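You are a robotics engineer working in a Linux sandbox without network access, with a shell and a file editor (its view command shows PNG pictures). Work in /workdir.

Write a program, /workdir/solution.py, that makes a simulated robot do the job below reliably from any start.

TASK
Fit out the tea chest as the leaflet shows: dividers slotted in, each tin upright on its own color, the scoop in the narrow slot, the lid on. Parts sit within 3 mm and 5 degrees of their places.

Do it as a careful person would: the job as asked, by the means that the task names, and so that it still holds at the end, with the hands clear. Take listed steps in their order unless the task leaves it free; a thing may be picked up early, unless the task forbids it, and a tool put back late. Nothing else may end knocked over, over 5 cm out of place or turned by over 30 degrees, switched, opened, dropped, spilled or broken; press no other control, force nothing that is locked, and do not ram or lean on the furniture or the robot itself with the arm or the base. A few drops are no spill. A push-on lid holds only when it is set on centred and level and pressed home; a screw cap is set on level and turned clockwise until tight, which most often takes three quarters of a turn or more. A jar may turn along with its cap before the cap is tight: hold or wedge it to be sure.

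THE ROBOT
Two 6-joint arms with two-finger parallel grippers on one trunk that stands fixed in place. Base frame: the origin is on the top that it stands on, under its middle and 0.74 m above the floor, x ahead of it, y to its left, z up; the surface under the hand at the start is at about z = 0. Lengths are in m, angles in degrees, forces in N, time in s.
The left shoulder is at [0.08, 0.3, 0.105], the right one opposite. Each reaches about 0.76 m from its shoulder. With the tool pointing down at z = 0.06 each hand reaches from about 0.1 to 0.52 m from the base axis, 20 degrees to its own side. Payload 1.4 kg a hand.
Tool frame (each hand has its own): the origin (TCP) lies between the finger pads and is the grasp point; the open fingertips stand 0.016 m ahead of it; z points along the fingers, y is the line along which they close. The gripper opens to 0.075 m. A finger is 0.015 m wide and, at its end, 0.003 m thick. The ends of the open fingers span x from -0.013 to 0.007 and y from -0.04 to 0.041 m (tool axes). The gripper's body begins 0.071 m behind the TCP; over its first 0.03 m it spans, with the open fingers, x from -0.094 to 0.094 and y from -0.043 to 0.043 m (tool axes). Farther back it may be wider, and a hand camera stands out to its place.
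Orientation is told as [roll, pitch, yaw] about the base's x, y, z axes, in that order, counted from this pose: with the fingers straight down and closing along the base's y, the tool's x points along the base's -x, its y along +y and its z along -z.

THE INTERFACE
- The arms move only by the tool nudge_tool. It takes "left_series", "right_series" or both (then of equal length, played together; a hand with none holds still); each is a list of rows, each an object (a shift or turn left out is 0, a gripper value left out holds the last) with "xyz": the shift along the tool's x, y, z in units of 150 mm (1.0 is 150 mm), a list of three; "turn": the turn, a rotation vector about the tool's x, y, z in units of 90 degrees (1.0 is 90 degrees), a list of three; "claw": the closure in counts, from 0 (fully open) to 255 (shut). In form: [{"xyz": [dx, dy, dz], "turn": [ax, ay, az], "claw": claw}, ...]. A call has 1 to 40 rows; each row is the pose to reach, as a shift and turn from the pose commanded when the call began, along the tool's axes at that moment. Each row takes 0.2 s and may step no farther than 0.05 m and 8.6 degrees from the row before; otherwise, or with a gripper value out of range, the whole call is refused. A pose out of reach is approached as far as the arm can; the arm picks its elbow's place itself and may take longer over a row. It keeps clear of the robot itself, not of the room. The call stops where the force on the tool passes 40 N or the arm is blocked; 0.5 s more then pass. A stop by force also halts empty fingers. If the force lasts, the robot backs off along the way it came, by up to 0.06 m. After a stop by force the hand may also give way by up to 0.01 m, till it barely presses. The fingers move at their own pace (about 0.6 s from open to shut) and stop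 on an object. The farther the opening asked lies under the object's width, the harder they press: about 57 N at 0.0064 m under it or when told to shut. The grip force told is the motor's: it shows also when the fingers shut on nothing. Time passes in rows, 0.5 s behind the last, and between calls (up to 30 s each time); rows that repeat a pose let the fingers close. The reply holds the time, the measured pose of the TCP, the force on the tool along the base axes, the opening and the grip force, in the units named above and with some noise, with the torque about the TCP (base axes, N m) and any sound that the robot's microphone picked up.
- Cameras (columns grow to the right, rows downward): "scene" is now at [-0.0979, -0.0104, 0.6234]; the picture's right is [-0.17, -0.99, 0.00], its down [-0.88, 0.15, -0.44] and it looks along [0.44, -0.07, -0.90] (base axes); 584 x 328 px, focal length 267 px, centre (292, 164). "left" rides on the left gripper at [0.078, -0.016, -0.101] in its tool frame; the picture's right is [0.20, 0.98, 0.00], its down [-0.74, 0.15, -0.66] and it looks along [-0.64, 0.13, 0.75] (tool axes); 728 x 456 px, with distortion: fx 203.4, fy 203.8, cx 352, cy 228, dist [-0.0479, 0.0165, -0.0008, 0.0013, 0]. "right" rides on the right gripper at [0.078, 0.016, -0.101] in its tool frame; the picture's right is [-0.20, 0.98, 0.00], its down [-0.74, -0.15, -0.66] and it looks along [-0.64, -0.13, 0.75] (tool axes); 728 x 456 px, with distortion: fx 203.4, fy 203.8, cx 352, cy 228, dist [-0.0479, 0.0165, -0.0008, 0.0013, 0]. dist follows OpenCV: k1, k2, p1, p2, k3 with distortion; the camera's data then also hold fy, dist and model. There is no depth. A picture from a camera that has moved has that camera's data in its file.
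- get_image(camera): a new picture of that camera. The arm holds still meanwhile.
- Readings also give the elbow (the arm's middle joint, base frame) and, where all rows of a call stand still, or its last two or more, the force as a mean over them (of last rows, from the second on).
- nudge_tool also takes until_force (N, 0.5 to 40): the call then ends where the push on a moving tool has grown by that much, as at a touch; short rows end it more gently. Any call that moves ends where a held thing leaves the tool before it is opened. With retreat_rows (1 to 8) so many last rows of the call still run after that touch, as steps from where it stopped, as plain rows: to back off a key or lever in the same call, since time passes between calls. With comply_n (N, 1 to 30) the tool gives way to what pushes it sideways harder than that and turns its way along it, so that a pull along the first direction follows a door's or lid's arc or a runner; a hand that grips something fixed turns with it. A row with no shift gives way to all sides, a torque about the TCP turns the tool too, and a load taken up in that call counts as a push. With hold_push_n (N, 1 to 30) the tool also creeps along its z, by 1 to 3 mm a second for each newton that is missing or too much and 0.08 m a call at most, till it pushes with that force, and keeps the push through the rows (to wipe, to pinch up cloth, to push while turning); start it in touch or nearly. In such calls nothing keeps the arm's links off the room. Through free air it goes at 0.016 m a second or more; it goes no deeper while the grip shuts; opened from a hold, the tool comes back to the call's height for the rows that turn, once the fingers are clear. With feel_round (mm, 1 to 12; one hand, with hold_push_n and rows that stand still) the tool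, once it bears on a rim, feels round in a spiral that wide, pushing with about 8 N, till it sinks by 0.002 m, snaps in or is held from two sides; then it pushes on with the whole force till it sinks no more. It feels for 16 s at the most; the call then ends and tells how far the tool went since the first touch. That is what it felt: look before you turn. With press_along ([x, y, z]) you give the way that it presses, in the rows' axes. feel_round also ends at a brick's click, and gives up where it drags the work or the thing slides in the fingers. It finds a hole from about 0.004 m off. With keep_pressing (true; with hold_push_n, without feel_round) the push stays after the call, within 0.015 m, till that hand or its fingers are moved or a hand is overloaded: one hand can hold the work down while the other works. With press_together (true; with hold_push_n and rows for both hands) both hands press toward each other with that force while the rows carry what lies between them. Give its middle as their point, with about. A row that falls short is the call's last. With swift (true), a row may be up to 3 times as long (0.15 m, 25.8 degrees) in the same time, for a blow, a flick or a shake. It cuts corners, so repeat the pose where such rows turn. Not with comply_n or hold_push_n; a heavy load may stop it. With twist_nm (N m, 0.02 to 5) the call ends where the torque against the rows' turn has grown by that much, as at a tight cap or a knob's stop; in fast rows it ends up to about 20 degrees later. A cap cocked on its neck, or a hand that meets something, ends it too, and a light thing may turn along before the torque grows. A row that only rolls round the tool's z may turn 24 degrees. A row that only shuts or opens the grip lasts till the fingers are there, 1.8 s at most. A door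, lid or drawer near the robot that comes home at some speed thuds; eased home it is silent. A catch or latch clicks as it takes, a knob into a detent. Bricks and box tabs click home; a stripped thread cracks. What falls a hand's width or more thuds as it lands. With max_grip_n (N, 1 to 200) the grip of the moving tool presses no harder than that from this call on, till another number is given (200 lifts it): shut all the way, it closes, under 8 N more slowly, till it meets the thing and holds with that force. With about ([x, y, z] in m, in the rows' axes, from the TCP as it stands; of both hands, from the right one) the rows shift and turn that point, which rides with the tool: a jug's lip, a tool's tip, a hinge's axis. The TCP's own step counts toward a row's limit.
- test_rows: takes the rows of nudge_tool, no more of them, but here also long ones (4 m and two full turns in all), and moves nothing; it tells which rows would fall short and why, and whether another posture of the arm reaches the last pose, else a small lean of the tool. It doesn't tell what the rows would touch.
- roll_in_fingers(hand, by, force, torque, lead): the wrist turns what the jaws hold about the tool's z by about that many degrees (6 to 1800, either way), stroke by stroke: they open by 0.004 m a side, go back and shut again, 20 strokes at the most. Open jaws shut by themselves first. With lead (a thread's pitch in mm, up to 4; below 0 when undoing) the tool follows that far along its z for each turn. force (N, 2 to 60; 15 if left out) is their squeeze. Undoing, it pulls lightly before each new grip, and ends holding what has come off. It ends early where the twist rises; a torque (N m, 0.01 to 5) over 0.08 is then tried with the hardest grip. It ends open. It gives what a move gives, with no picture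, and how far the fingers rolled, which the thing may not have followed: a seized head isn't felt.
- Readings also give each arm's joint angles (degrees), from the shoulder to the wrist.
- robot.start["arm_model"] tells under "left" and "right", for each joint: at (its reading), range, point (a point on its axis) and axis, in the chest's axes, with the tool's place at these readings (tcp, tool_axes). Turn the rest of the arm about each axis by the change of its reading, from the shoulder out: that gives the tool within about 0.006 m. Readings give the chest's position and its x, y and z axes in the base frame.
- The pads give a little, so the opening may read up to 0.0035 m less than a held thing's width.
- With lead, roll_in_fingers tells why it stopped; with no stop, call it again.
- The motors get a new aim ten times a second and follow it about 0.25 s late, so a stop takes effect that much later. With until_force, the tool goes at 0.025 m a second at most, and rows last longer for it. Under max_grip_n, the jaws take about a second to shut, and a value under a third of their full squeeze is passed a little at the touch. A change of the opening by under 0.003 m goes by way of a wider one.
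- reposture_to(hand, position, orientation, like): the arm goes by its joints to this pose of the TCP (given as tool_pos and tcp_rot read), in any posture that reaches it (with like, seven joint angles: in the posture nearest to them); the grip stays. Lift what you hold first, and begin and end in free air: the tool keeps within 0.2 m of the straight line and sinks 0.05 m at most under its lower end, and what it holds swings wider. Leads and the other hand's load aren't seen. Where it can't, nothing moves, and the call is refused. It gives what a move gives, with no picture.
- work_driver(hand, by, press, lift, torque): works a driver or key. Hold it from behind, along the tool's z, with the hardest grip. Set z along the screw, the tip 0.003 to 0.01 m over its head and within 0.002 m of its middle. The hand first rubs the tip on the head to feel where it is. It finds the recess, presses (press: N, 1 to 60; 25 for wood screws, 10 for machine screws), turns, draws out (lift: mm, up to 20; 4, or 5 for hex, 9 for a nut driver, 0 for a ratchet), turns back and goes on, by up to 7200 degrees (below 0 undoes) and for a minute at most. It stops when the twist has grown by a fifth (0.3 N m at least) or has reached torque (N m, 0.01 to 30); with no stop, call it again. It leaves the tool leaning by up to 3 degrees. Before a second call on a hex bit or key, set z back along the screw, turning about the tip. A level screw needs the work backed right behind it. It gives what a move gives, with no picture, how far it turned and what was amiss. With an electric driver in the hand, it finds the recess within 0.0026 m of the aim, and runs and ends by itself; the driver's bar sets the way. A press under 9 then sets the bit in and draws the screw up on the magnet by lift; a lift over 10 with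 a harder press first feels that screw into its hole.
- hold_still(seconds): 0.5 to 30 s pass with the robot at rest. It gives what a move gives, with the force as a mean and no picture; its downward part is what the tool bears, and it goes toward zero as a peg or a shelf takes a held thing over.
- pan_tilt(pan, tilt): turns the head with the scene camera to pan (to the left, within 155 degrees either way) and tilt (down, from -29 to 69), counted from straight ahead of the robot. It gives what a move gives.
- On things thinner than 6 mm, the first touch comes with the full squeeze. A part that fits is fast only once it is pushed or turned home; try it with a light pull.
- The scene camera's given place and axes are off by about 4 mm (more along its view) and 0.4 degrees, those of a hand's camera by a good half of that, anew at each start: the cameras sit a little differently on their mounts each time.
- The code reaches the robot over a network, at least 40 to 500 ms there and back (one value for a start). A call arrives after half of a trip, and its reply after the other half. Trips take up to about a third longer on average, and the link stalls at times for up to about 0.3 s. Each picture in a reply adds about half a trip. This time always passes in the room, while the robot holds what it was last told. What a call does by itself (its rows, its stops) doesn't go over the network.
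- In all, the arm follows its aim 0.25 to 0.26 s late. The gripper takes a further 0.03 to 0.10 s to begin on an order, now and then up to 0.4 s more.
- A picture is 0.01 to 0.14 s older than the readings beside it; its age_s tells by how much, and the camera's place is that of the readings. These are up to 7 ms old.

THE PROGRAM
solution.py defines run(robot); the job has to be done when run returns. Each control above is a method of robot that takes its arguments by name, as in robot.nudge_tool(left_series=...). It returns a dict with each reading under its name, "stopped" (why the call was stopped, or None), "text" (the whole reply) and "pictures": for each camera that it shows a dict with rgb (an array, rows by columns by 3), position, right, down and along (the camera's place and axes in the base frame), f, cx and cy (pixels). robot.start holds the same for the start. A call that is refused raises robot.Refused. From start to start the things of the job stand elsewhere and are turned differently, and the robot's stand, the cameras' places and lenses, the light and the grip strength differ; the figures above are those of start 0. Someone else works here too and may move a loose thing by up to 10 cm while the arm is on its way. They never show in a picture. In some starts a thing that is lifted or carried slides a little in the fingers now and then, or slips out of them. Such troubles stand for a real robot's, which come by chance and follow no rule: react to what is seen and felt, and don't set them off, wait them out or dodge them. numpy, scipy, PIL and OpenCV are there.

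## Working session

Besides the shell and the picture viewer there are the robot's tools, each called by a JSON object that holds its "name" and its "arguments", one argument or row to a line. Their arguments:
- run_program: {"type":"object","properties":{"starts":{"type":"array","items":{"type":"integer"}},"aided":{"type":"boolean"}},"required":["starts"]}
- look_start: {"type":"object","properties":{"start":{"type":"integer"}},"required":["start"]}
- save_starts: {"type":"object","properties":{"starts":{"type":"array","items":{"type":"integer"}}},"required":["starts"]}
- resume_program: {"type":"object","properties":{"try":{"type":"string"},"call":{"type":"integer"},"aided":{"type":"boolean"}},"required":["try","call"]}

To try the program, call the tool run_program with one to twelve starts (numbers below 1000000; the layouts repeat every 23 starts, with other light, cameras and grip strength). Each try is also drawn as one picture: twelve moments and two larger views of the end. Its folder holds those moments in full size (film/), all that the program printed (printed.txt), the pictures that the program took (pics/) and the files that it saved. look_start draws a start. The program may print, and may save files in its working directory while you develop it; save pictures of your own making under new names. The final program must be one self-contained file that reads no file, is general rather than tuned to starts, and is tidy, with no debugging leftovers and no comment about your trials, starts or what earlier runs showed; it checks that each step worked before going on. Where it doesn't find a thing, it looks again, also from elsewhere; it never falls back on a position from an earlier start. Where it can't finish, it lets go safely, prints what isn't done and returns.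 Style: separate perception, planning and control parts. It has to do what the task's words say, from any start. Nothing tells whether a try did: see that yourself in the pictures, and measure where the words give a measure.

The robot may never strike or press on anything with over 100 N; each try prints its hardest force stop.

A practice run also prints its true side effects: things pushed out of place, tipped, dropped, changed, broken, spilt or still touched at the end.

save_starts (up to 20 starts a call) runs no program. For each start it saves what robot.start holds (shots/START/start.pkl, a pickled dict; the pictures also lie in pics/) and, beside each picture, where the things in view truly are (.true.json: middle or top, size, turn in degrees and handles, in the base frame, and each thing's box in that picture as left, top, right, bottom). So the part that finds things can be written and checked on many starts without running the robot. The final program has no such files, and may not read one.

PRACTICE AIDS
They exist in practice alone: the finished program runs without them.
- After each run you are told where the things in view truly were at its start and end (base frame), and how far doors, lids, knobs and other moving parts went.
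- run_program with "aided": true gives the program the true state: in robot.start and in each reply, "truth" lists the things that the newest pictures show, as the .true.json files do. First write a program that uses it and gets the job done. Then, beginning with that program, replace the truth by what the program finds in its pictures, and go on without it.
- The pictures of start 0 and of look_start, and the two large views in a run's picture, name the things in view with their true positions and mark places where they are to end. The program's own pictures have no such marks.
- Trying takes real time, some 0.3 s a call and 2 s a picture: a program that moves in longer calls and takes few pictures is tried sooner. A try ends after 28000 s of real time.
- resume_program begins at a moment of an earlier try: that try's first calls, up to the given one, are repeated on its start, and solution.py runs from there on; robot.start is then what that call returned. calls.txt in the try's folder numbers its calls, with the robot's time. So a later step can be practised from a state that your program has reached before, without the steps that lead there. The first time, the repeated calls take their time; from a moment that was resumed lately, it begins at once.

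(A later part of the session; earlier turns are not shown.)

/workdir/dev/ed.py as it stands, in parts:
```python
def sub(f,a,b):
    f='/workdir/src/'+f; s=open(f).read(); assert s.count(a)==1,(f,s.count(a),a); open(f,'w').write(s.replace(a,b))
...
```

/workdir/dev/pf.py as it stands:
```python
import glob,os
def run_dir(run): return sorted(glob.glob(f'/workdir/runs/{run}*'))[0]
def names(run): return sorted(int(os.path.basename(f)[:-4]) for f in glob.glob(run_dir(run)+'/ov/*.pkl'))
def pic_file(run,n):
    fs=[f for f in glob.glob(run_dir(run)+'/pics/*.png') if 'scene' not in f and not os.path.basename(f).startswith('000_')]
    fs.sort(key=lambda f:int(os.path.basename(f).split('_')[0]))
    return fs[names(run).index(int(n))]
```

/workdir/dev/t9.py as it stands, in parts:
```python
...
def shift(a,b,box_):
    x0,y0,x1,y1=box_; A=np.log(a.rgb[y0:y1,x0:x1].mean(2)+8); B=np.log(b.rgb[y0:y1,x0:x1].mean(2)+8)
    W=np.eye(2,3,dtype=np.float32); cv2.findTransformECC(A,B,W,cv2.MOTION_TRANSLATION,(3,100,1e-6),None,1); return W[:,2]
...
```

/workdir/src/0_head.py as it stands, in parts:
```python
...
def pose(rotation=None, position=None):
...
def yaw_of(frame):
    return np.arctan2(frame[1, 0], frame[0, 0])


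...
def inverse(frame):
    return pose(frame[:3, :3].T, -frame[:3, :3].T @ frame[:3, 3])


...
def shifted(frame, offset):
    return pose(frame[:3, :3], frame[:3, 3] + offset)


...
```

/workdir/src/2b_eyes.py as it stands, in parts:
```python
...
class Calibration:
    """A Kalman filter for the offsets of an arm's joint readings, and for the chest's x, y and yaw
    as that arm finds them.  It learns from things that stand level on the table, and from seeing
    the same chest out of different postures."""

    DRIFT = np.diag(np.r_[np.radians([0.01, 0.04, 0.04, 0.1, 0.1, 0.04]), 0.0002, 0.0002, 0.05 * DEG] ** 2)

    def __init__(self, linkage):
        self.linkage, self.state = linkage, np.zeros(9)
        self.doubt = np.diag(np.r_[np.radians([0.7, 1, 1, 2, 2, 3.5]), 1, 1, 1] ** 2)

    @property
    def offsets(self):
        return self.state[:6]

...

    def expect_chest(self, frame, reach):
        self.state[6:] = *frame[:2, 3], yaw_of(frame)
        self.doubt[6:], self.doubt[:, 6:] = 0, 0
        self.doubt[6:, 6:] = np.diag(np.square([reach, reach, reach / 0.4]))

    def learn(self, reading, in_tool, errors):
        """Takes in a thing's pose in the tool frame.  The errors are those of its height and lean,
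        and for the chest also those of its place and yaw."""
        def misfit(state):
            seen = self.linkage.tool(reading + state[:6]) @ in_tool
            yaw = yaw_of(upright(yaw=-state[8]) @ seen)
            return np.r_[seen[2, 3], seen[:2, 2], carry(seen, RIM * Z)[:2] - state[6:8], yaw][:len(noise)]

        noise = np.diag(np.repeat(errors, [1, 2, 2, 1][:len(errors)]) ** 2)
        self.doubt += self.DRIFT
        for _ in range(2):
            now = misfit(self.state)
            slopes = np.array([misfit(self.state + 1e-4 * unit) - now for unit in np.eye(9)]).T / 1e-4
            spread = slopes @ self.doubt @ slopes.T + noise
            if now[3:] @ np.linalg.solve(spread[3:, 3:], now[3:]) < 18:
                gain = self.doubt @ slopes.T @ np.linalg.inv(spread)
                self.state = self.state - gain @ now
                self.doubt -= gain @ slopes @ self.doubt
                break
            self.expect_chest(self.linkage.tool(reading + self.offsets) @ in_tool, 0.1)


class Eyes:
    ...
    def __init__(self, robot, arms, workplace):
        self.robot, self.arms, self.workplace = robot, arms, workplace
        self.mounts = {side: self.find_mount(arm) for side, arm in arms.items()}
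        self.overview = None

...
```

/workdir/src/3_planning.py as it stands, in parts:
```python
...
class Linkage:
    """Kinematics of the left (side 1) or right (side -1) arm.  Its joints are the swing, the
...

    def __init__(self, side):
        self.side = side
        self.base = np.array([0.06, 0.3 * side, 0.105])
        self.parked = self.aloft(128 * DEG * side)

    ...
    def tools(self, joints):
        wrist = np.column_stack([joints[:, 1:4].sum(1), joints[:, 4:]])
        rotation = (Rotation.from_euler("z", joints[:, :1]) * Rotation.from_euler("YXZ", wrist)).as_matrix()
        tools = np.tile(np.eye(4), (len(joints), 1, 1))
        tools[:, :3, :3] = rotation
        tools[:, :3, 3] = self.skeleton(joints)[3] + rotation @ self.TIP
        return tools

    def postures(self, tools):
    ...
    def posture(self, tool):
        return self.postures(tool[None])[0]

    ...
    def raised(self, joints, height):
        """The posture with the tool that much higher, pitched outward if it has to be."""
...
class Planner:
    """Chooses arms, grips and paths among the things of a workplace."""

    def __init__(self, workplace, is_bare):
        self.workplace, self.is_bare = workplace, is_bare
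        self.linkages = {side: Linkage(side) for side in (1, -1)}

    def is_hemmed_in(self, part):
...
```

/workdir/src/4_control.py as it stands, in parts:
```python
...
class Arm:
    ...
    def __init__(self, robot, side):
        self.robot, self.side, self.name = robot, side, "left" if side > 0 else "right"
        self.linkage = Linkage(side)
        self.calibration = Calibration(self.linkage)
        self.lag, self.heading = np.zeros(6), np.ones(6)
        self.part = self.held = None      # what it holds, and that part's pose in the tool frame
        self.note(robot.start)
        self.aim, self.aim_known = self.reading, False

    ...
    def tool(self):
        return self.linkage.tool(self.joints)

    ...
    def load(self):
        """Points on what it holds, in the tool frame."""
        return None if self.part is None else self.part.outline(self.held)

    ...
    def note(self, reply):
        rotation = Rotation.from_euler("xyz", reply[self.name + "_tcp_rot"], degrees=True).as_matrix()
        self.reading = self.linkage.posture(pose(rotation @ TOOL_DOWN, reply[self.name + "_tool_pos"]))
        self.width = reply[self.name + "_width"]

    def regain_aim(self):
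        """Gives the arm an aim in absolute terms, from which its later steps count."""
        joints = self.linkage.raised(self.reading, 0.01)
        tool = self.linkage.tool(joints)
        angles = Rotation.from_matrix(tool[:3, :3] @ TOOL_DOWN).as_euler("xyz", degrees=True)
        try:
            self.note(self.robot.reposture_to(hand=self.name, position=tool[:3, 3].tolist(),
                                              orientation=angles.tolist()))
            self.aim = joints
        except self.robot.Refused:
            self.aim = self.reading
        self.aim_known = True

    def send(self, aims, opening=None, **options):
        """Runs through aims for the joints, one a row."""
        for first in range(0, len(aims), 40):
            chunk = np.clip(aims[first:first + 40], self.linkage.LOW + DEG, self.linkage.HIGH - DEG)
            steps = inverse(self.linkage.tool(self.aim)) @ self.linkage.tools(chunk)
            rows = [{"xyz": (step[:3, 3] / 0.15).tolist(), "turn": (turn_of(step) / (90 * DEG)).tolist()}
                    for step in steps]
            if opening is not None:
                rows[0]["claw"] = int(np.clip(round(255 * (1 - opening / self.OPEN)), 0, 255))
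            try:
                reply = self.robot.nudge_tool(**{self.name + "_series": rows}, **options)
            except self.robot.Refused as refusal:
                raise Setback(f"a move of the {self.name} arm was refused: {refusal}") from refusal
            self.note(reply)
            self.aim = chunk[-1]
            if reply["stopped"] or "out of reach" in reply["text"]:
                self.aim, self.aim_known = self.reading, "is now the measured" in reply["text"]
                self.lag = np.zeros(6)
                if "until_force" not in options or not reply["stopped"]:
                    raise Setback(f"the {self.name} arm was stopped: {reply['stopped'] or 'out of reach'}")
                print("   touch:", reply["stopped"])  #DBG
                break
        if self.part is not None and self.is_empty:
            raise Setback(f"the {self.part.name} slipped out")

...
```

```bash
cd /workdir; cat src/5_job.py; cat dev/debug.py; cat dev/lib.py
```

```text
# ======================================================================================
# The job
# ======================================================================================

CARRY_HEIGHT = 0.085      # of a part's foot, when it comes over the chest
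FITTINGS = {Divider: DividerFitting, Tin: TinFitting, Scoop: Fitting, Lid: LidFitting}
LOOKOUTS = np.radians([[swing, shoulder, 80 - shoulder, 85, 0, 0]
                       for shoulder in (-10, 22) for swing in (70, 25, -20, -62)])


class Job:
    def __init__(self, robot):
        self.workplace = Workplace()
        self.chest = self.workplace.chest
        self.arms = {side: Arm(robot, side) for side in (1, -1)}
        self.eyes = Eyes(robot, self.arms, self.workplace)
        self.planner = Planner(self.workplace, self.eyes.is_bare)

    # ---- getting about

    def travel(self, arm, joints, opening=None):
        self.park(self.arms[-arm.side])
        self.go(arm, joints, opening)

    def go(self, arm, joints, opening=None):
        if not arm.aim_known:
            arm.regain_aim()
        linkage, start, end = arm.linkage, arm.joints, joints
        lead, tail = [], []
        if start[0] * arm.side > 100 * DEG:
            start = linkage.aloft(end[0])
            lead = paced(linkage, [arm.joints, start], 0.012)
        if end[0] * arm.side > 100 * DEG:
            end = linkage.aloft(start[0])
            tail = paced(linkage, [end, joints], 0.012)
        path = self.planner.path(arm.side, start, end, max(arm.width, opening or 0), arm.load, arm.part)
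        arm.follow([*lead, *path, *tail], opening)

    def park(self, arm):
        if np.abs(arm.joints - arm.linkage.parked).max() > 8 * DEG:
            self.go(arm, arm.linkage.parked)

    # ---- finding things

    def views(self):
        """Sets of pictures of the table: first the scene camera's, then one after another from the hands."""
        for arm in self.arms.values():
            self.park(arm)
        yield [self.eyes.scene_view(pan) for pan in (0, 25, -25)]
        for postures in (LOOKOUTS[:4], LOOKOUTS[4:]):
            for arm in self.arms.values():
                for joints in postures * [arm.side, 1, 1, 1, 1, 1]:
                    if arm.part is None and self.planner.is_clear(arm.side, joints, arm.width):
                        self.travel(arm, joints)
                        view = self.eyes.hand_view(arm)
                        self.eyes.block_robot(view, arm)
                        yield [view]

    def find(self, things):
        """Looks for things from place after place, till it is sure of them all."""
        best = {thing: (0.7 * thing.sure, None) for thing in things}
        for number, views in enumerate(self.views()):
            if self.eyes.overview is None:
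                self.eyes.find_leaflets(views[0])
            for thing in things:
                if thing.pose is None:
                    best[thing] = max(best[thing], *(self.eyes.best_sighting(view, thing) for view in views),
                                      key=lambda sighting: sighting[0])
                    if best[thing][0] > thing.sure:
                        thing.move_to(best[thing][1])
            if number == 0:
                self.eyes.keep_overview(views[0])
            print("  find", views[0].name, {t.name[:3]: round(best[t][0], 2) for t in things if t.pose is None or not number})  #DBG
            if all(thing.pose is not None for thing in things):
                break
        for thing in things:
            thing.move_to(best[thing][1])
        if self.chest in things and self.chest.pose is not None:
            for arm in self.arms.values():
                arm.calibration.expect_chest(self.chest.pose, 0.012)

    def require(self, thing):
        if thing.pose is None:
            self.find([thing])
        if thing.pose is None:
            raise Setback(f"the {thing.name} can't be found")

    # ---- handling

    def look_at(self, arm, part):
        return self.eyes.locate_part(arm, self.eyes.hand_view(arm), part)

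    def approach(self, arm, part, tool):
        """Comes over a part with open fingers, and measures it and its neighbours."""
        self.travel(arm, arm.linkage.posture(shifted(tool, part.rise * Z)), self.planner.opening(part))
        view = self.eyes.hand_view(arm)
        seen = self.eyes.locate_part(arm, view, part)
        self.eyes.check_neighbours(view, self.workplace.holder(part))
        return seen

    def pick(self, arm, part, grip):
        opening = self.planner.opening(part)
        for _ in range(3):
            arm.close_in(shifted(part.pose @ grip, 0.025 * Z))
            self.look_at(arm, part)
            if stray(finger_points(opening)[:16], arm.tool, part.pose @ grip) < 0.15 * (opening - part.width) + 0.0005:
                break
        arm.glide(part.pose @ grip)
        arm.set_fingers(0)
        if not part.width - 0.004 < arm.width < part.width + 0.003:
            raise Setback(f"the fingers missed the {part.name}")
        try:
            arm.held = inverse(arm.tool) @ self.look_at(arm, part)[0]
        except Lost:
            arm.held = inverse(grip)
        arm.part = part
        d = arm.held @ grip  #DBG
        print("  width", arm.width, "held vs plan", (d[:3, 3] * 1000).round(1), np.degrees(turn_of(d)).round(1), np.degrees(arm.joints).round())  #DBG
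        contents = self.workplace.holder(part).contents
        try:
            arm.glide(shifted(arm.tool, part.rise * Z))
        finally:
            if not arm.is_empty:      # else it has sunk back to where it stood
                contents.pop(part, None)

    def let_go(self, arm, opening, rise):
        arm.part = None
        arm.set_fingers(opening)
        arm.glide(shifted(arm.tool, rise * Z))

    def set_down(self, arm, part, tool):
        spot = stood_up(tool @ arm.held, 0)
        self.travel(arm, arm.linkage.posture(shifted(tool, part.rise * Z)))
        self.eyes.locate_held(arm, self.eyes.hand_view(arm))
        arm.close_in(shifted(spot @ inverse(arm.held), 0.02 * Z))
        arm.glide(shifted(spot @ inverse(arm.held), -0.003 * Z), stride=0.005, until_force=20)
        part.pose, part.measured, part.relay_cost = spot, spot, 2 * part.relay_cost
        self.let_go(arm, part.opening, part.rise)

    def viewpoint(self, arm, tool):
        """A posture near a pose over the chest, from which the camera sees the chest past the lid."""
        options = []
        for offset in np.vstack([circle(radius, 0, 12) for radius in (0.11, 0.14, 0.18)]):
            joints = arm.linkage.raised(arm.linkage.posture(shifted(tool, offset)), 0)
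            if self.planner.is_clear(arm.side, joints, arm.width, arm.load, arm.part):
                points = self.eyes.in_sight(arm, arm.linkage.tool(joints), self.chest)
                options.append((min(points, 260) - 600 * np.linalg.norm(offset), joints))
        print("  viewpoints", sorted(round(o[0]) for o in options)[-3:], len(options))  #DBG
        if not options:
            raise Setback("there is no room to look at the chest")
        return max(options, key=lambda option: option[0])[1]

    def check_chest(self, arm, above):
        """Looks past the lid whether the chest still stands where the empty hand measured it."""
        self.travel(arm, self.viewpoint(arm, arm.linkage.tool(above)))
        before = arm.calibration.chest
        self.eyes.locate(arm, self.eyes.hand_view(arm), self.chest)
        if stray(self.chest.outline(upright()), before, self.chest.pose) > 0.016:
            raise BadGrip("the chest has moved")

    def seat(self, arm, part):
        """Sets a part into the chest, unless the chest turns out to have moved too far for that."""
        tool = self.planner.seat_options(arm.side, part, inverse(arm.held)[None])[0].tool
        seat, joints = inverse(self.chest.pose) @ tool @ arm.held, arm.linkage.posture(tool)
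        above = arm.linkage.raised(joints, CARRY_HEIGHT - seat[2, 3])
        print("  seat", np.degrees(joints).round())  #DBG
        if isinstance(part, Lid):
            self.check_chest(arm, above)
        self.travel(arm, above)
        fitting = FITTINGS[type(part)](arm, self.eyes, self.chest, seat)
        fitting.look()
        distance, angle = gap_between(fitting.goal(0), tool)
        if distance > 0.02 or angle > 10 * DEG:
            return False
        fitting.insert()
        self.chest.contents[part] = seat
        self.chest.move_to(self.chest.pose)
        self.let_go(arm, self.planner.opening(part), 0.05)
        if isinstance(part, Lid):
            self.go(arm, arm.linkage.raised(joints, part.rise))
        view = self.eyes.hand_view(arm)
        seen, chest = self.eyes.locate_part(arm, view, part)
        for other in self.chest.contents if not isinstance(part, Lid) else ():  #DBG
            self.eyes.locate_within(view, other, self.chest, chest) if isinstance(other, Tin) and other is not part else None  #DBG
        return self.sits_well(part, seen, chest)

    def sits_well(self, part, seen, chest):
        if part not in self.chest.contents:
            return False
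        error = inverse(chest @ self.chest.contents[part]) @ seen
        print("  PLACED", (error[:3, 3] * 1000).round(2), np.degrees(turn_of(error)).round(2))  #DBG
        return part.is_home(error)

    def survey(self, arm, lid, grip):
        """Lets the empty hand measure the chest from where it will set the lid on."""
        cost, tool = self.planner.seat_options(arm.side, lid, grip[None])[0]
        if np.isfinite(cost):
            self.travel(arm, arm.linkage.raised(arm.linkage.posture(tool), lid.rise), lid.opening)
            self.eyes.locate(arm, self.eyes.hand_view(arm), self.chest)

    def fetch(self, part):
        """Takes a part, unless it has moved too far for the plan.  Tells whether it turns out to
        sit in its place already."""
        self.require(self.workplace.holder(part))
        leg = self.planner.next_leg(part)
        arm, before, grip = self.arms[leg.side], part.pose, inverse(part.pose) @ leg.start
        if isinstance(part, Lid) and part not in self.chest.contents:
            self.survey(arm, part, grip)
        if self.sits_well(part, *self.approach(arm, part, leg.start)):
            return True
        distance, angle = gap_between(before, part.pose)
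        cost = self.planner.table_options(arm.side, part, part.pose, grip[None], (0,))[0].cost
        if distance < 0.025 and angle < 15 * DEG and np.isfinite(cost):
            self.pick(arm, part, grip)
        return False

    def advance(self, part):
        """Takes the next step with a part, and tells whether it then sits in its place."""
        self.require(self.chest)
        arm = next((arm for arm in self.arms.values() if arm.part is part), None)
        if arm is None:
            return self.fetch(part)
        leg = self.planner.next_leg(part, arm.side, arm.held)
        if leg.end is None:
            return self.seat(arm, part)
        self.set_down(arm, part, leg.end)
        return False

    # ---- setbacks

    def forget(self, thing):
        """Gives up a thing's place.  For a part in the chest or the rest, theirs is doubted first."""
        holder = self.workplace.holder(thing)
        thing.refuted.append(thing.pose)
        if len(thing.refuted) < 3:
            holder.move_to(None)
        else:
            holder.contents.pop(thing, None)
            thing.move_to(None)

    def recover(self, unload):
        """Brings the hands up to a safe height, and if asked sets down what they hold."""
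        for arm in self.arms.values():
            if arm.part is not None and arm.is_empty:
                part, arm.part = arm.part, None
                if self.workplace.holder(part) is part:
                    part.pose = part.measured = stood_up(arm.tool @ arm.held, 0)
            if arm.tool[2, 3] < 0.12:
                if arm.part is None:
                    arm.set_fingers(min(arm.width + RELEASE, arm.OPEN))
                arm.rise(0.125 - arm.tool[2, 3])
            if unload and arm.part is not None:
                self.set_down(arm, arm.part, self.planner.resting_place(arm.side, arm.part, arm.held))

    def fit_in(self, part):
        setback = None
        for _ in range(20):
            try:
                if setback is not None:
                    self.recover(isinstance(setback, BadGrip))
                setback = None
                if self.advance(part):
                    return
            except Setback as error:
                setback = error
                print("  SETBACK", error)  #DBG
                if isinstance(error, Lost):
                    self.forget(error.thing)
        raise setback or Setback(f"the {part.name} doesn't sit in its place")

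    def withdraw(self):
        """Sets down whatever the hands hold, and takes them clear of the table."""
        for _ in range(3):
            try:
                self.recover(True)
                for arm in self.arms.values():
                    self.park(arm)
                return
            except Setback as error:
                print(f"While withdrawing, {error}.")

    def run(self):
        workplace = self.workplace
        to_do = list(workplace.parts)
        try:
            self.find([self.chest, workplace.lid, workplace.rest, *workplace.tins, workplace.scoop])
            while to_do:
                print("==", to_do[0].name)  #DBG
                self.fit_in(to_do[0])
                to_do.pop(0)
        except Setback as error:
            print(f"Stopped, as {error}. Not in place: {', '.join(part.name for part in to_do)}.")
        self.withdraw()


def run(robot):
    Job(robot).run()
"""dev wrapper: runs the src program with logging and overlays"""
import lib, time, traceback, os, pickle
from lib import *
from harness import Spy
def go(robot, main=None):
    out0=sys.stdout; sys.stdout=open("trace.txt","w",buffering=1)
    spy=Spy(robot); os.makedirs('ov',exist_ok=True); t0=time.time()
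    pic0=Eyes.picture
    def picture(self,camera):
        p=self.robot.get_image(camera=camera)['pictures'][camera]; v=View(p); v.pic=p; v.cam=camera; v.name=f'{spy._n:03d}'; v.items=[]; return v
    Eyes.picture=picture
    last={}
    hv0=Eyes.hand_view
    def hand_view(self,arm):
        v=hv0(self,arm); rs=[o.robot for o in (self,*self.arms.values())]
        for o in (self,*self.arms.values()): o.robot=None
        ov,self.overview=self.overview,None
        pickle.dump((self,arm.side,{k:x for k,x in v.pic.items() if k!='rgb'}),open(f'ov/{v.name}.pkl','wb'))
        self.overview=ov
        for o in (self,*self.arms.values()): o.robot=spy
        return v
    Eyes.hand_view=hand_view
    def flush():
        v=last.pop('v',None)
        if v is not None and v.items:
            cv2.imwrite(f'ov/{v.name}.jpg',overlay(v,v.items,2,blocked=v.blocked),[1,88])
    def add(v,shape,T):
        if last.get('v') is not v: flush()
        last['v']=v; v.items.append((shape,T))
    m0=Eyes.measure
    def measure(self,view,thing,reach):
        f=m0(self,view,thing,reach); add(view,thing.shape,f.pose@np.eye(4)); view.items[-1]=(thing.shape,inverse(view.pose)@f.pose)
        d=inverse(thing.pose)@f.pose
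        print(f'    [{view.name}] {thing.name} r{reach} sup {f.support:.2f} n {f.points} d',(d[:3,3]*1000).round(1),np.degrees(turn_of(d)).round(1)); return f
    Eyes.measure=measure
    w0=Eyes.locate_within
    def locate_within(self,view,*a):
        if last.get('v') is not view: flush()
        last['v']=view; return w0(self,view,*a)
    Eyes.locate_within=locate_within
    h0=Eyes.locate_held
    def locate_held(self,arm,view,*a,**k):
        try: return h0(self,arm,view,*a,**k)
        finally: add(view,arm.part.shape,inverse(view.pose)@arm.tool@arm.held)
    Eyes.locate_held=locate_held
    ov0=overlay
    def flush():
        v=last.pop('v',None)
        if v is not None and v.items:
            cv2.imwrite(f'ov/{v.name}.jpg',ov0(v,[(s,v.pose@T) for s,T in v.items],2),[1,88])
    try: (main or lib.run)(spy)
    except Exception: traceback.print_exc(file=sys.stdout)
    flush(); print("real time",round(time.time()-t0)); sys.stdout=out0

def resumed(robot,run,n):
    """the job as it was when hand picture n was taken"""
    eyes,arm,v=replay(run,n)
    job=Job.__new__(Job); job.eyes=eyes; job.workplace=eyes.workplace; job.chest=eyes.workplace.chest; job.arms=eyes.arms
    for o in (eyes,*eyes.arms.values()): o.robot=robot
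    job.planner=Planner(job.workplace,lambda p: eyes.overview is None or eyes.is_bare(p))
    robot.start={'pictures':{arm.name:v.pic for arm in eyes.arms.values()}}
    return job,arm
"""dev: load the src parts as one module namespace"""
import glob, sys, types, pickle, json
sys.path.insert(0,'/workdir/dev')
def source(): return ''.join(l for f in sorted(glob.glob('/workdir/src/*.py')) for l in open(f) if '#DBG' not in l)
_ns={}
for _f in sorted(glob.glob('/workdir/src/*.py')): exec(compile(open(_f).read(),_f,'exec'),globals())
from harness import load
from pf import pic_file, names, run_dir
np.set_printoptions(precision=3,suppress=True,linewidth=200)
def read_pose(r,h): return pose(Rotation.from_euler('xyz',r[h+'_tcp_rot'],degrees=True).as_matrix()@TOOL_DOWN,r[h+'_tool_pos'])
def true_pose(t): return upright(t['centre'][0],t['centre'][1],t['foot_top_z'][0],t['yaw']*DEG)
def run_views(d):
    L=load(d); fs=[f for f in sorted(glob.glob(d+'/pics/*.png'),key=lambda f:int(f.split('/')[-1].split('_')[0])) if not f.split('/')[-1].startswith('000_')]
    out=[]; last=None; i=0
    for n,name,kw,r in L:
        if name=='note': continue
        if 'left_tool_pos' in r: last=r
        if name=='get_image':
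            c=kw['camera']; p=dict(r['pictures'][c]); p['rgb']=cv2.imread(fs[i])[:,:,::-1].copy(); v=View(p); v.name=fs[i].split('/')[-1][:-4]; v.cam=c; v.state=last; v.truth=r.get('truth'); v.pic=p; v.n=n
            if c!='scene': v.tool=read_pose(last,c); v.block_hand(v.tool,last[c+'_width'])
            out.append(v); i+=1
    return out
def overlay(v,items,scale=2,crop=None,blocked=None,gamma=1.0):
    im=(255*(v.pic['rgb'][:,:,::-1]/255.)**gamma).astype(np.uint8); im=cv2.resize(im,None,fx=scale,fy=scale,interpolation=cv2.INTER_CUBIC)
    b=v.blocked if blocked is None else blocked
    cs,_=cv2.findContours(cv2.resize(b,im.shape[1::-1],interpolation=cv2.INTER_NEAREST),cv2.RETR_LIST,cv2.CHAIN_APPROX_SIMPLE); cv2.drawContours(im,cs,-1,(255,128,0),1)
    allp=[]
    for shape,T in items:
        e=shape.edges[~hidden_by(shape.solids,shape.edges[:,:3],carry(inverse(T),v.pose[:3,3]))]; e=np.vstack([e,lump_outlines(v,shape,T)]); e=e[v.shows(carry(T,e[:,:3]),b)]
        if not len(e): continue
        f,n,c=match_edges(v,e,T,1.5); u=v.pixels(carry(T,e[:,:3])); r=((u-f)*n).sum(1); allp.append(u)
        for p,x,k in zip(u,r,c):
            x0,y0=((p+0.5)*scale-0.5).round().astype(int); cv2.circle(im,(int(x0),int(y0)),1+(scale>3),(0,255,0) if abs(x)<0.7 and k>0.03 else (0,0,255),-1)
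    if crop and allp:
        u=np.vstack(allp); c=(u.min(0)+u.max(0))/2; x0=int(np.clip(c[0]-crop[0]/2,0,v.size[0]-crop[0])*scale); y0=int(np.clip(c[1]-crop[1]/2,0,v.size[1]-crop[1])*scale); im=im[y0:y0+int(crop[1]*scale),x0:x0+int(crop[0]*scale)]
    elif crop: im=im[:int(crop[1]*scale),:int(crop[0]*scale)]
    im=im[::-1,::-1].copy() if v.cam!='scene' else im.copy()
    cv2.putText(im,v.name,(4,14),0,0.5,(0,255,255)); return im
def tile(ims,cols,out):
    ims=list(ims)
    while len(ims)%cols: ims.append(np.zeros_like(ims[0]))
    cv2.imwrite(out,np.vstack([np.hstack(ims[i:i+cols]) for i in range(0,len(ims),cols)]))
def shot(i,c):
    s=pickle.load(open(f'/workdir/shots/{i}/start.pkl','rb')); v=View(s['pictures'][c]); v.pic=s['pictures'][c]; v.cam=c; v.name=f'{i}{c}'; v.state=s
    v.truth=json.load(open(f'/workdir/shots/{i}/pics/000_{c}.true.json'))['things']
    if c!='scene': v.tool=read_pose(s,c)
    return v
def multi(v,shape,guess,spread,n=12,seed=0,**kw):
    rng=np.random.default_rng(seed); best=None
    for k in range(n):
        f=fit_shape(v,shape,guess,spread,start=rng.normal(size=6)*np.array(spread)*0.6*(k>0),**kw)
        if best is None or f.points>best.points: best=f
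    return best
def all_things(i):
    out=[]
    for c in ('scene','left','right'):
        for t in json.load(open(f'/workdir/shots/{i}/pics/000_{c}.true.json'))['things']:
            if not any(u['name']==t['name'] and u['centre']==t['centre'] for u in out): out.append(t)
    return out
def fill_truth(w,things):
    names={'tea chest':w.chest,'tea scoop':w.scoop,'tea chest lid':w.lid}
    for t in w.tins: names[t.name.replace(' tin',' tea tin')]=t
    for t in things:
        if t['name'] in names: names[t['name']].move_to(true_pose(t))
        if t['name']=='long divider': w.rest.move_to(true_pose(t)@inverse(upright(0,REST_PITCH,REST_TOP)))
        if t['name']=='leaflet' and abs(t['centre'][1])<0.4 and not w.leaflets: w.leaflets=[Leaflet()]; w.leaflets[0].pose=upright(t['centre'][0]-0.0965,t['centre'][1])

def replay(run,n):
    """eyes, arm, view as they were when hand picture n was taken"""
    d=run_dir(run)
    eyes,side,p=pickle.load(open(f'{d}/ov/{n:03d}.pkl','rb')); arm=eyes.arms[side]
    p['rgb']=cv2.imread(pic_file(run,n))[:,:,::-1].copy()
    for a,b in zip(eyes.workplace.parts,Workplace().parts):
        for k,x in b.__dict__.items():
            if k not in('pose','contents','measured','refuted'): setattr(a,k,x)
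    w=eyes.workplace
    for a in (w.chest,w.rest,*w.parts): a.__dict__.setdefault('measured',None)
    v=View(p); v.pic=p; v.cam=arm.name; v.name=f'{run}:{n}'; v.items=[]; v.pose=arm.tool@eyes.mounts[side]; v.block_hand(arm.tool,arm.width)
    return eyes,arm,v
```

```bash
cd /workdir/dev; cat t33.py; cat t34.py; cat ed.py; cat harness.py
```

```text
"""collect (reading, thing in tool, true pose) -> cal.pkl"""
from lib import *
import re
out={}
for run in sys.argv[1:]:
    d=run_dir(run); LL=load(d); L={n:r for n,name,kw,r in LL if name=='get_image'}; done=set(); start=LL[0][3]
    for l in open(d+'/trace.txt'):
        m=re.match(r'\s+\[(\d+)\] (\w+ tin|lid|chest|divider rest) r0 ',l)
        if not m or int(m.group(1)) in done or int(m.group(1))>480: continue
        n=int(m.group(1)); name=m.group(2); done.add(n); eyes,arm,v=replay(run,n); w=eyes.workplace
        if name=='chest' and arm.tool[2,3]<0.1: continue
        th=[t for t in (w.chest,w.rest,*w.parts) if t.name==name][0]; T=L[n]['truth']; T=T['things'] if isinstance(T,dict) else T
        t=[t for t in T if t['name']=={'lid':'tea chest lid','chest':'tea chest'}.get(name,name.replace(' tin',' tea tin'))]
        if not t or t[0]['centre'][2]>0.035: continue
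        if arm.part is not None: arm.part.pose=arm.tool@arm.held
        try: s=eyes.locate(arm,v,th)
        except Lost: continue
        home=arm.linkage.posture(read_pose(start,arm.name))
        out.setdefault((run,arm.side),[]).append(dict(n=n,name=name,reading=arm.reading,it=inverse(arm.tool)@s,xy=np.array(t[0]['centre'][:2]),yaw=t[0]['yaw']*DEG,home=home,load=arm.part and arm.part.name,errors=th.errors,expected=arm.calibration.chest))
pickle.dump(out,open('cal.pkl','wb'))
from lib import *
from scipy.optimize import least_squares
for (run,side),S in pickle.load(open('cal.pkl','rb')).items():
    S=[s for s in S if s['load']!='lid']
    if len(S)<8: continue
    K=Linkage(side)
    def res(p):
        r=[]
        for s in S:
            T=shifted(K.tool(s['reading']+p[:6]),p[6:9])@s['it']
            yaw=(yaw_of(T)-s['yaw']+np.pi/2)%np.pi-np.pi/2 if 'tin' not in s['name'] else 0
            r.append([*(T[:2,3]-s['xy'])*1000,T[2,3]*1000,*T[:2,2]/DEG*3,yaw/DEG*2])
        return np.array(r)
    a=least_squares(lambda p:np.r_[res(np.r_[p,0,0,0]).ravel(),p/(3*DEG)],np.zeros(6)); b=least_squares(lambda p:np.r_[res(p).ravel(),p[:6]/(3*DEG)],np.zeros(9))
    h=S[0]['home']; c=K.tool(h)[:3,3]-K.tool(h+b.x[:6])[:3,3]
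    print(run,side,len(S),'joints only rms',res(np.r_[a.x,0,0,0]).std(0).round(1),'| with base',res(b.x).std(0).round(1),np.degrees(b.x[:6]).round(1),'base',(b.x[6:]*1000).round(1),'cancel',(c*1000).round(1))
def sub(f,a,b):
    f='/workdir/src/'+f; s=open(f).read(); assert s.count(a)==1,(f,s.count(a),a); open(f,'w').write(s.replace(a,b))
def between(f,a,b,new):
    f='/workdir/src/'+f; s=open(f).read(); assert s.count(a)==1,(f,s.count(a),a); i=s.index(a); j=s.index(b,i+1) if b else len(s); open(f,'w').write(s[:i]+new+s[j:])
import pickle, time, numpy as np
class Spy:
    """Wraps the robot and records every call."""
    def __init__(s,robot):
        s._r=robot; s.start=robot.start; s.Refused=robot.Refused
        s._f=open('log.pkl','wb'); s._n=0; s._dump('start',{},robot.start)
    def _dump(s,name,kw,r):
        r=dict(r); r['pictures']={c:{k:v for k,v in p.items() if k!='rgb'} for c,p in r.get('pictures',{}).items()}
        pickle.dump((s._n,name,kw,r),s._f); s._f.flush()
    def note(s,tag,data):
        pickle.dump((s._n,'note',tag,data),s._f); s._f.flush()
    def __getattr__(s,name):
        f=getattr(s._r,name)
        def g(**kw):
            s._n+=1
            r=f(**kw); s._dump(name,kw,r)
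            for l in r.get('text','').split('\n'):
                if any(w in l.lower() for w in ('sound','heard','stopped','reach','left the')): print(f'  !! {s._n}',l[:200])
            return r
        return g
def load(d):
    out=[]
    with open(d+'/log.pkl','rb') as f:
        while True:
            try: out.append(pickle.load(f))
            except EOFError: return out
```

```bash
cd /workdir/dev; cat > t35.py <<'E'
from lib import *
from scipy.optimize import least_squares
for (run,side),S in pickle.load(open('cal.pkl','rb')).items():
    S=[s for s in S if s['load']!='lid']
    if len(S)<8: continue
    K=Linkage(side)
    def res(p):
        r=[]
        for s in S:
            T=shifted(K.tool(s['reading']+p[:6]),p[6:9])@s['it']
            yaw=(yaw_of(T)-s['yaw']+np.pi/2)%np.pi-np.pi/2 if 'tin' not in s['name'] else 0
            r.append([*(T[:2,3]-s['xy'])*1000,T[2,3]*1000,*T[:2,2]/DEG*3,yaw/DEG*2])
        return np.array(r)
    b=least_squares(lambda p:np.r_[res(p).ravel(),p[:6]/(3*DEG)],np.zeros(9))
    h=S[0]['home']; h0=np.radians([0,24.8,73,81.7,0,0])
    def c(h,o): return K.tool(h)[:3,3]-K.tool(h+o)[:3,3]
    out=[]
    for hh in (h,h0):
        a=least_squares(lambda p:np.r_[res(np.r_[p,c(hh,p)]).ravel(),p/(3*DEG)],np.zeros(6)); out.append(np.sqrt((res(np.r_[a.x,c(hh,a.x)])**2).mean(0)).round(1)[:3])
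    print(run,side,len(S),'home',np.degrees(h).round(),'base',(b.x[6:]*1000).round(1),'c(h)',(c(h,b.x[:6])*1000).round(1),'c(h0)',(c(h0,b.x[:6])*1000).round(1),res(b.x).std(0).round(1)[:3],*out)
E
python t35.py
```

```text
034_start2 -1 63 home [ 0. 25. 73. 82. -0.  1.] base [ 1.2  1.6 -1.5] c(h) [ 1.2  1.8 -1.6] c(h0) [ 1.2  1.7 -1.7] [0.7 0.9 1.5] [0.7 1.  1.5] [0.7 1.  1.5]
034_start3 -1 59 home [-59.   1. 102.  77.   0. -58.] base [-10.9   5.8   1.8] c(h) [-1.9 15.4 -0.4] c(h0) [-11.3   7.8   1.5] [0.8 0.8 1.1] [3.4 4.2 3.5] [0.8 1.3 1.3]
035_start69 -1 88 home [ 0. 25. 73. 82. -0.  1.] base [-5.4  1.4  2.9] c(h) [-6.5  1.2  2.8] c(h0) [-6.5  1.2  2.7] [0.7 0.8 1.3] [0.7 0.9 1.4] [0.7 0.9 1.4]
035_start69 1 10 home [-0. 25. 73. 82.  1. -1.] base [-9.7  0.  -3. ] c(h) [-9.3 -0.1 -0.2] c(h0) [-9.3 -0.1 -0.2] [0.8 0.6 2.9] [0.8 0.5 3.7] [0.8 0.5 3.7]
035_start70 1 83 home [ 59.   1. 102.  77.  -0.  58.] base [-10.9  -0.8   1.1] c(h) [-5.9 -9.8  0.7] c(h0) [-11.    0.5   1.4] [0.5 0.5 1.1] [1.4 1.5 2.1] [0.6 0.7 1.1]
035_start74 -1 25 home [ 0. 25. 73. 82. -0. -0.] base [ 6.3 -2.7 -4.9] c(h) [ 8.  -2.3 -3.8] c(h0) [ 8.  -2.4 -3.8] [0.6 1.  1. ] [0.7 1.1 1.4] [0.7 1.1 1.4]
035_start74 1 37 home [-0. 25. 73. 82.  0. -1.] base [-13.5  -4.3  -6.3] c(h) [-12.3  -3.6  -5.7] c(h0) [-12.3  -3.7  -5.8] [0.7 0.6 0.8] [1.  0.7 0.9] [1.  0.7 0.8]
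035_start75 -1 64 home [ 0. 25. 73. 82. -0.  1.] base [21.8 -0.2 -3.8] c(h) [22.1  1.1 -2.4] c(h0) [22.1  1.  -2.4] [0.8 1.3 2. ] [0.9 1.3 2.5] [0.9 1.2 2.5]
035_start75 1 13 home [-0. 25. 76. 79.  0. -1.] base [-17.2  -1.8  -5.1] c(h) [-15.1  -1.7  -4.4] c(h0) [-14.8  -1.8  -4.5] [0.7 0.6 1.6] [1.1 0.5 1.5] [1.1 0.5 1.5]
```

```bash
cd /workdir/dev; cp -r ../src /tmp/src_bak7; cat > e1.py <<'E'
from ed import *
sub('2b_eyes.py','''    as that arm finds them.  It learns from things that stand level on the table, and from seeing
    the same chest out of different postures."""
''','''    as that arm finds them.  It learns from things that stand level on the table, and from seeing
    the same chest out of different postures.  The readings give the tool's true place in the home
    posture, so the arm's foot is shifted to make up for the offsets there."""

    HOME = np.radians([0, 24.8, 73, 81.7, 0, 0])''')
sub('2b_eyes.py','''    def __init__(self, linkage):
        self.linkage, self.state = linkage, np.zeros(9)
''','''    def __init__(self, side):
        self.nominal, self.linkage, self.state = Linkage(side), Linkage(side), np.zeros(9)
''')
sub('2b_eyes.py','''    def expect_chest(self, frame, reach):''','''    def shift(self, offsets):
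        return (self.nominal.tool(self.HOME) - self.nominal.tool(self.HOME + offsets))[:3, 3]

    def expect_chest(self, frame, reach):''')
sub('2b_eyes.py','''            seen = self.linkage.tool(reading + state[:6]) @ in_tool
''','''            seen = shifted(self.nominal.tool(reading + state[:6]), self.shift(state[:6])) @ in_tool
''')
sub('2b_eyes.py','''                self.doubt -= gain @ slopes @ self.doubt
''','''                self.doubt -= gain @ slopes @ self.doubt
                self.linkage.base = self.nominal.base + self.shift(self.offsets)
''')
sub('4_control.py','''        self.linkage = Linkage(side)
        self.calibration = Calibration(self.linkage)
''','''        self.calibration = Calibration(side)
        self.nominal, self.linkage = self.calibration.nominal, self.calibration.linkage
''')
sub('4_control.py','self.reading = self.linkage.posture(pose(','self.reading = self.nominal.posture(pose(')
sub('4_control.py','''        joints = self.linkage.raised(self.reading, 0.01)
        tool = self.linkage.tool(joints)
''','''        joints = self.nominal.raised(self.reading, 0.01)
        tool = self.nominal.tool(joints)
''')
sub('4_control.py','steps = inverse(self.linkage.tool(self.aim)) @ self.linkage.tools(chunk)','steps = inverse(self.nominal.tool(self.aim)) @ self.nominal.tools(chunk)')
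sub('3_planning.py','''    def __init__(self, workplace, is_bare):
        self.workplace, self.is_bare = workplace, is_bare
        self.linkages = {side: Linkage(side) for side in (1, -1)}
''','''    def __init__(self, workplace, linkages, is_bare):
        self.workplace, self.linkages, self.is_bare = workplace, linkages, is_bare
''')
sub('5_job.py','Planner(self.workplace, self.eyes.is_bare)','Planner(self.workplace, {side: arm.linkage for side, arm in self.arms.items()},\n                               self.eyes.is_bare)')
E
python e1.py; sed -i 's/job.planner=Planner(job.workplace,lambda/job.planner=Planner(job.workplace,{s:a.linkage for s,a in eyes.arms.items()},lambda/' debug.py; grep -n "Planner(\|Calibration(" *.py | head -20; sed -n 25,50p ../src/2b_eyes.py; cat ../solution.py
```

```text
debug.py:60:    job.planner=Planner(job.workplace,{s:a.linkage for s,a in eyes.arms.items()},lambda p: eyes.overview is None or eyes.is_bare(p))
e1.py:26:        self.calibration = Calibration(self.linkage)
e1.py:27:''','''        self.calibration = Calibration(side)
e1.py:43:sub('5_job.py','Planner(self.workplace, self.eyes.is_bare)','Planner(self.workplace, {side: arm.linkage for side, arm in self.arms.items()},\n                               self.eyes.is_bare)')
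t25.py:2:eyes,arm,v=replay('029_start2',320); w=eyes.workplace; P=Planner(w,lambda p:True)
t7.py:11:    p=Planner(w); line_=[]; t0=time.time()
    """The upright pose on the table that keeps a thing's point at that height in place."""
    return upright(*carry(frame, height * Z)[:2], 0, yaw_of(frame))


class Calibration:
    """A Kalman filter for the offsets of an arm's joint readings, and for the chest's x, y and yaw
    as that arm finds them.  It learns from things that stand level on the table, and from seeing
    the same chest out of different postures.  The readings give the tool's true place in the home
    posture, so the arm's foot is shifted to make up for the offsets there."""

    HOME = np.radians([0, 24.8, 73, 81.7, 0, 0])
    DRIFT = np.diag(np.r_[np.radians([0.01, 0.04, 0.04, 0.1, 0.1, 0.04]), 0.0002, 0.0002, 0.05 * DEG] ** 2)

    def __init__(self, side):
        self.nominal, self.linkage, self.state = Linkage(side), Linkage(side), np.zeros(9)
        self.doubt = np.diag(np.r_[np.radians([0.7, 1, 1, 2, 2, 3.5]), 1, 1, 1] ** 2)

    @property
    def offsets(self):
        return self.state[:6]

    @property
    def chest(self):
        return upright(*self.state[6:8], 0, self.state[8])

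    def shift(self, offsets):
import sys; sys.path.insert(0,'/workdir/dev')
import debug
def run(robot): debug.go(robot)
```

{"name": "run_program", "arguments": {
  "starts": [69,70,74,75],
  "aided": true
}}

```text
start 69: the program ran to its end; ended at 697 s after 320 calls; force stops 0; side effects: none; picture: runs/036_start69/film.png
truly, at the start (base frame, m): tea chest middle [0.235, -0.176, 0.023], turned 91.0 degrees; long divider middle [0.226, -0.417, 0.027], turned -87.0 degrees; short divider middle [0.154, -0.421, 0.027], turned -87.0 degrees; red tea tin middle [0.317, -0.002, 0.03], turned -50.0 degrees; green tea tin middle [0.071, 0.092, 0.03], turned -37.0 degrees; blue tea tin middle [0.302, 0.17, 0.03], turned -17.0 degrees; yellow tea tin middle [0.427, 0.166, 0.03], turned 22.0 degrees; purple tea tin middle [0.067, -0.091, 0.03], turned 161.0 degrees; black tea tin middle [0.403, -0.082, 0.03], turned 121.0 degrees; tea scoop middle [0.215, 0.107, 0.009], turned 108.0 degrees; tea chest lid middle [0.37, -0.385, 0.032], turned -90.0 degrees; large tier middle [0.37, 0.37, 0.017], turned -90.0 degrees; small tier middle [0.205, 0.36, 0.017], turned -90.0 degrees; leaflet middle [0.569, -0.13, 0.133], turned -90.0 degrees; medium tier middle [0.39, 0.535, 0.017], turned -90.0 degrees; crown middle [0.225, 0.465, 0.011], turned -90.0 degrees
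truly, at the end (base frame, m): tea chest middle [0.235, -0.174, 0.023], turned 91.0 degrees; long divider middle [0.212, -0.175, 0.027], turned 91.0 degrees; short divider middle [0.213, -0.203, 0.027], turned 1.0 degrees; short divider middle [0.212, -0.146, 0.027], turned 1.0 degrees; red tea tin middle [0.185, -0.232, 0.038], turned -140.0 degrees; green tea tin middle [0.184, -0.175, 0.038], turned -82.0 degrees; blue tea tin middle [0.183, -0.117, 0.038], turned -33.0 degrees; yellow tea tin middle [0.242, -0.231, 0.038], turned -81.0 degrees; purple tea tin middle [0.241, -0.174, 0.038], turned 56.0 degrees; black tea tin middle [0.24, -0.117, 0.038], turned 107.0 degrees; tea scoop middle [0.294, -0.174, 0.017], turned 91.0 degrees; tea chest lid middle [0.235, -0.175, 0.07], turned -89.0 degrees

start 70: the program ran to its end; ended at 3184 s after 937 calls; force stops 0; side effects: none; picture: runs/036_start70/film.png
truly, at the start (base frame, m): tea chest middle [0.378, 0.193, 0.023], turned -163.0 degrees; long divider middle [0.2, -0.03, 0.027], turned -83.0 degrees; short divider middle [0.164, -0.035, 0.027], turned -83.0 degrees; short divider middle [0.128, -0.039, 0.027], turned -83.0 degrees; red tea tin middle [0.193, 0.261, 0.03], turned -175.0 degrees; green tea tin middle [0.379, 0.578, 0.03], turned 77.0 degrees; blue tea tin middle [0.342, 0.44, 0.03], turned -100.0 degrees; yellow tea tin middle [0.599, 0.603, 0.03], turned -95.0 degrees; purple tea tin middle [0.218, 0.432, 0.03], turned -173.0 degrees; black tea tin middle [0.439, 0.371, 0.03], turned 112.0 degrees; tea scoop middle [0.134, 0.517, 0.009], turned 4.0 degrees; tea chest lid middle [0.491, -0.091, 0.032], turned -90.0 degrees; candelabra arm middle [0.349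, -0.416, 0.051], turned 0.0 degrees; candelabra arm middle [0.349, -0.463, 0.051], turned 0.0 degrees; small tier middle [0.255, 0.71, 0.017], turned -90.0 degrees; candelabra arm middle [0.349, -0.51, 0.051], turned 0.0 degrees
truly, at the end (base frame, m): tea chest middle [0.382, 0.193, 0.023], turned -162.0 degrees; long divider middle [0.326, -0.106, 0.019], turned -58.0 degrees; short divider middle [0.164, -0.035, 0.027], turned -84.0 degrees; short divider middle [0.129, -0.039, 0.027], turned -84.0 degrees; red tea tin middle [0.193, 0.261, 0.03], turned -175.0 degrees; green tea tin middle [0.379, 0.578, 0.03], turned 77.0 degrees; blue tea tin middle [0.342, 0.44, 0.03], turned -100.0 degrees; yellow tea tin middle [0.599, 0.603, 0.03], turned -95.0 degrees; purple tea tin middle [0.218, 0.432, 0.03], turned -173.0 degrees; black tea tin middle [0.439, 0.371, 0.03], turned 112.0 degrees; tea scoop middle [0.187, 0.506, 0.009], turned 5.0 degrees; tea chest lid middle [0.491, -0.091, 0.032], turned -90.0 degrees

start 74: the program ran to its end; ended at 664 s after 303 calls; force stops 0; side effects: none; picture: runs/036_start74/film.png
truly, at the start (base frame, m): tea chest middle [0.275, 0.008, 0.023], turned 172.0 degrees; long divider middle [0.246, -0.233, 0.027], turned -98.0 degrees; short divider middle [0.21, -0.228, 0.027], turned -98.0 degrees; short divider middle [0.175, -0.223, 0.027], turned -98.0 degrees; red tea tin middle [0.404, 0.284, 0.03], turned 77.0 degrees; green tea tin middle [0.496, 0.354, 0.03], turned 1.0 degrees; blue tea tin middle [0.437, -0.026, 0.03], turned 153.0 degrees; yellow tea tin middle [0.527, 0.282, 0.03], turned -6.0 degrees; purple tea tin middle [0.356, 0.181, 0.03], turned -25.0 degrees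; black tea tin middle [0.158, 0.183, 0.03], turned 100.0 degrees; tea scoop middle [0.25, 0.207, 0.009], turned -71.0 degrees; tea chest lid middle [0.406, -0.251, 0.032], turned -89.0 degrees; divider rest middle [0.21, -0.228, 0.01], turned -98.0 degrees; large tier middle [0.42, 0.52, 0.017], turned -90.0 degrees; small tier middle [0.255, 0.51, 0.017], turned -90.0 degrees; candelabra arm middle [0.349, -0.616, 0.051], turned 0.0 degrees
truly, at the end (base frame, m): tea chest middle [0.275, 0.008, 0.023], turned 172.0 degrees; long divider middle [0.271, -0.014, 0.027], turned 172.0 degrees; short divider middle [0.3, -0.018, 0.027], turned -98.0 degrees; short divider middle [0.243, -0.011, 0.027], turned -98.0 degrees; red tea tin middle [0.324, -0.049, 0.038], turned 24.0 degrees; green tea tin middle [0.267, -0.041, 0.038], turned -82.0 degrees; blue tea tin middle [0.211, -0.035, 0.038], turned 160.0 degrees; yellow tea tin middle [0.332, 0.007, 0.038], turned -88.0 degrees; purple tea tin middle [0.275, 0.014, 0.038], turned 28.0 degrees; black tea tin middle [0.218, 0.022, 0.038], turned 33.0 degrees; tea scoop middle [0.282, 0.066, 0.017], turned 172.0 degrees; tea chest lid middle [0.275, 0.008, 0.07], turned -8.0 degrees

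start 75: the program ran to its end; ended at 760 s after 328 calls; force stops 0; side effects: none; picture: runs/036_start75/film.png
truly, at the start (base frame, m): tea chest middle [0.296, -0.174, 0.023], turned -100.0 degrees; long divider middle [0.284, -0.458, 0.027], turned -54.0 degrees; short divider middle [0.254, -0.479, 0.027], turned -54.0 degrees; short divider middle [0.225, -0.5, 0.027], turned -54.0 degrees; red tea tin middle [0.356, 0.025, 0.03], turned -106.0 degrees; green tea tin middle [0.513, 0.118, 0.03], turned -136.0 degrees; blue tea tin middle [0.103, -0.078, 0.03], turned 104.0 degrees; yellow tea tin middle [0.423, 0.124, 0.03], turned 57.0 degrees; purple tea tin middle [0.443, -0.041, 0.03], turned -94.0 degrees; black tea tin middle [0.256, 0.009, 0.03], turned -23.0 degrees; tea scoop middle [0.073, 0.105, 0.009], turned 26.0 degrees; tea chest lid middle [0.485, -0.531, 0.032], turned -35.0 degrees; large tier middle [0.42, 0.32, 0.017], turned -90.0 degrees; small tier middle [0.255, 0.31, 0.017], turned -90.0 degrees; crown middle [0.275, 0.415, 0.011], turned -90.0 degrees; medium tier middle [0.44, 0.485, 0.017], turned -90.0 degrees
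truly, at the end (base frame, m): tea chest middle [0.295, -0.169, 0.023], turned -98.0 degrees; long divider middle [0.316, -0.172, 0.027], turned 82.0 degrees; red tea tin middle [0.352, -0.119, 0.038], turned -114.0 degrees; yellow tea tin middle [0.296, -0.111, 0.038], turned 32.0 degrees; tea scoop middle [0.238, -0.161, 0.017], turned -100.0 degrees; tea chest lid middle [0.294, -0.168, 0.07], turned 82.0 degrees
```

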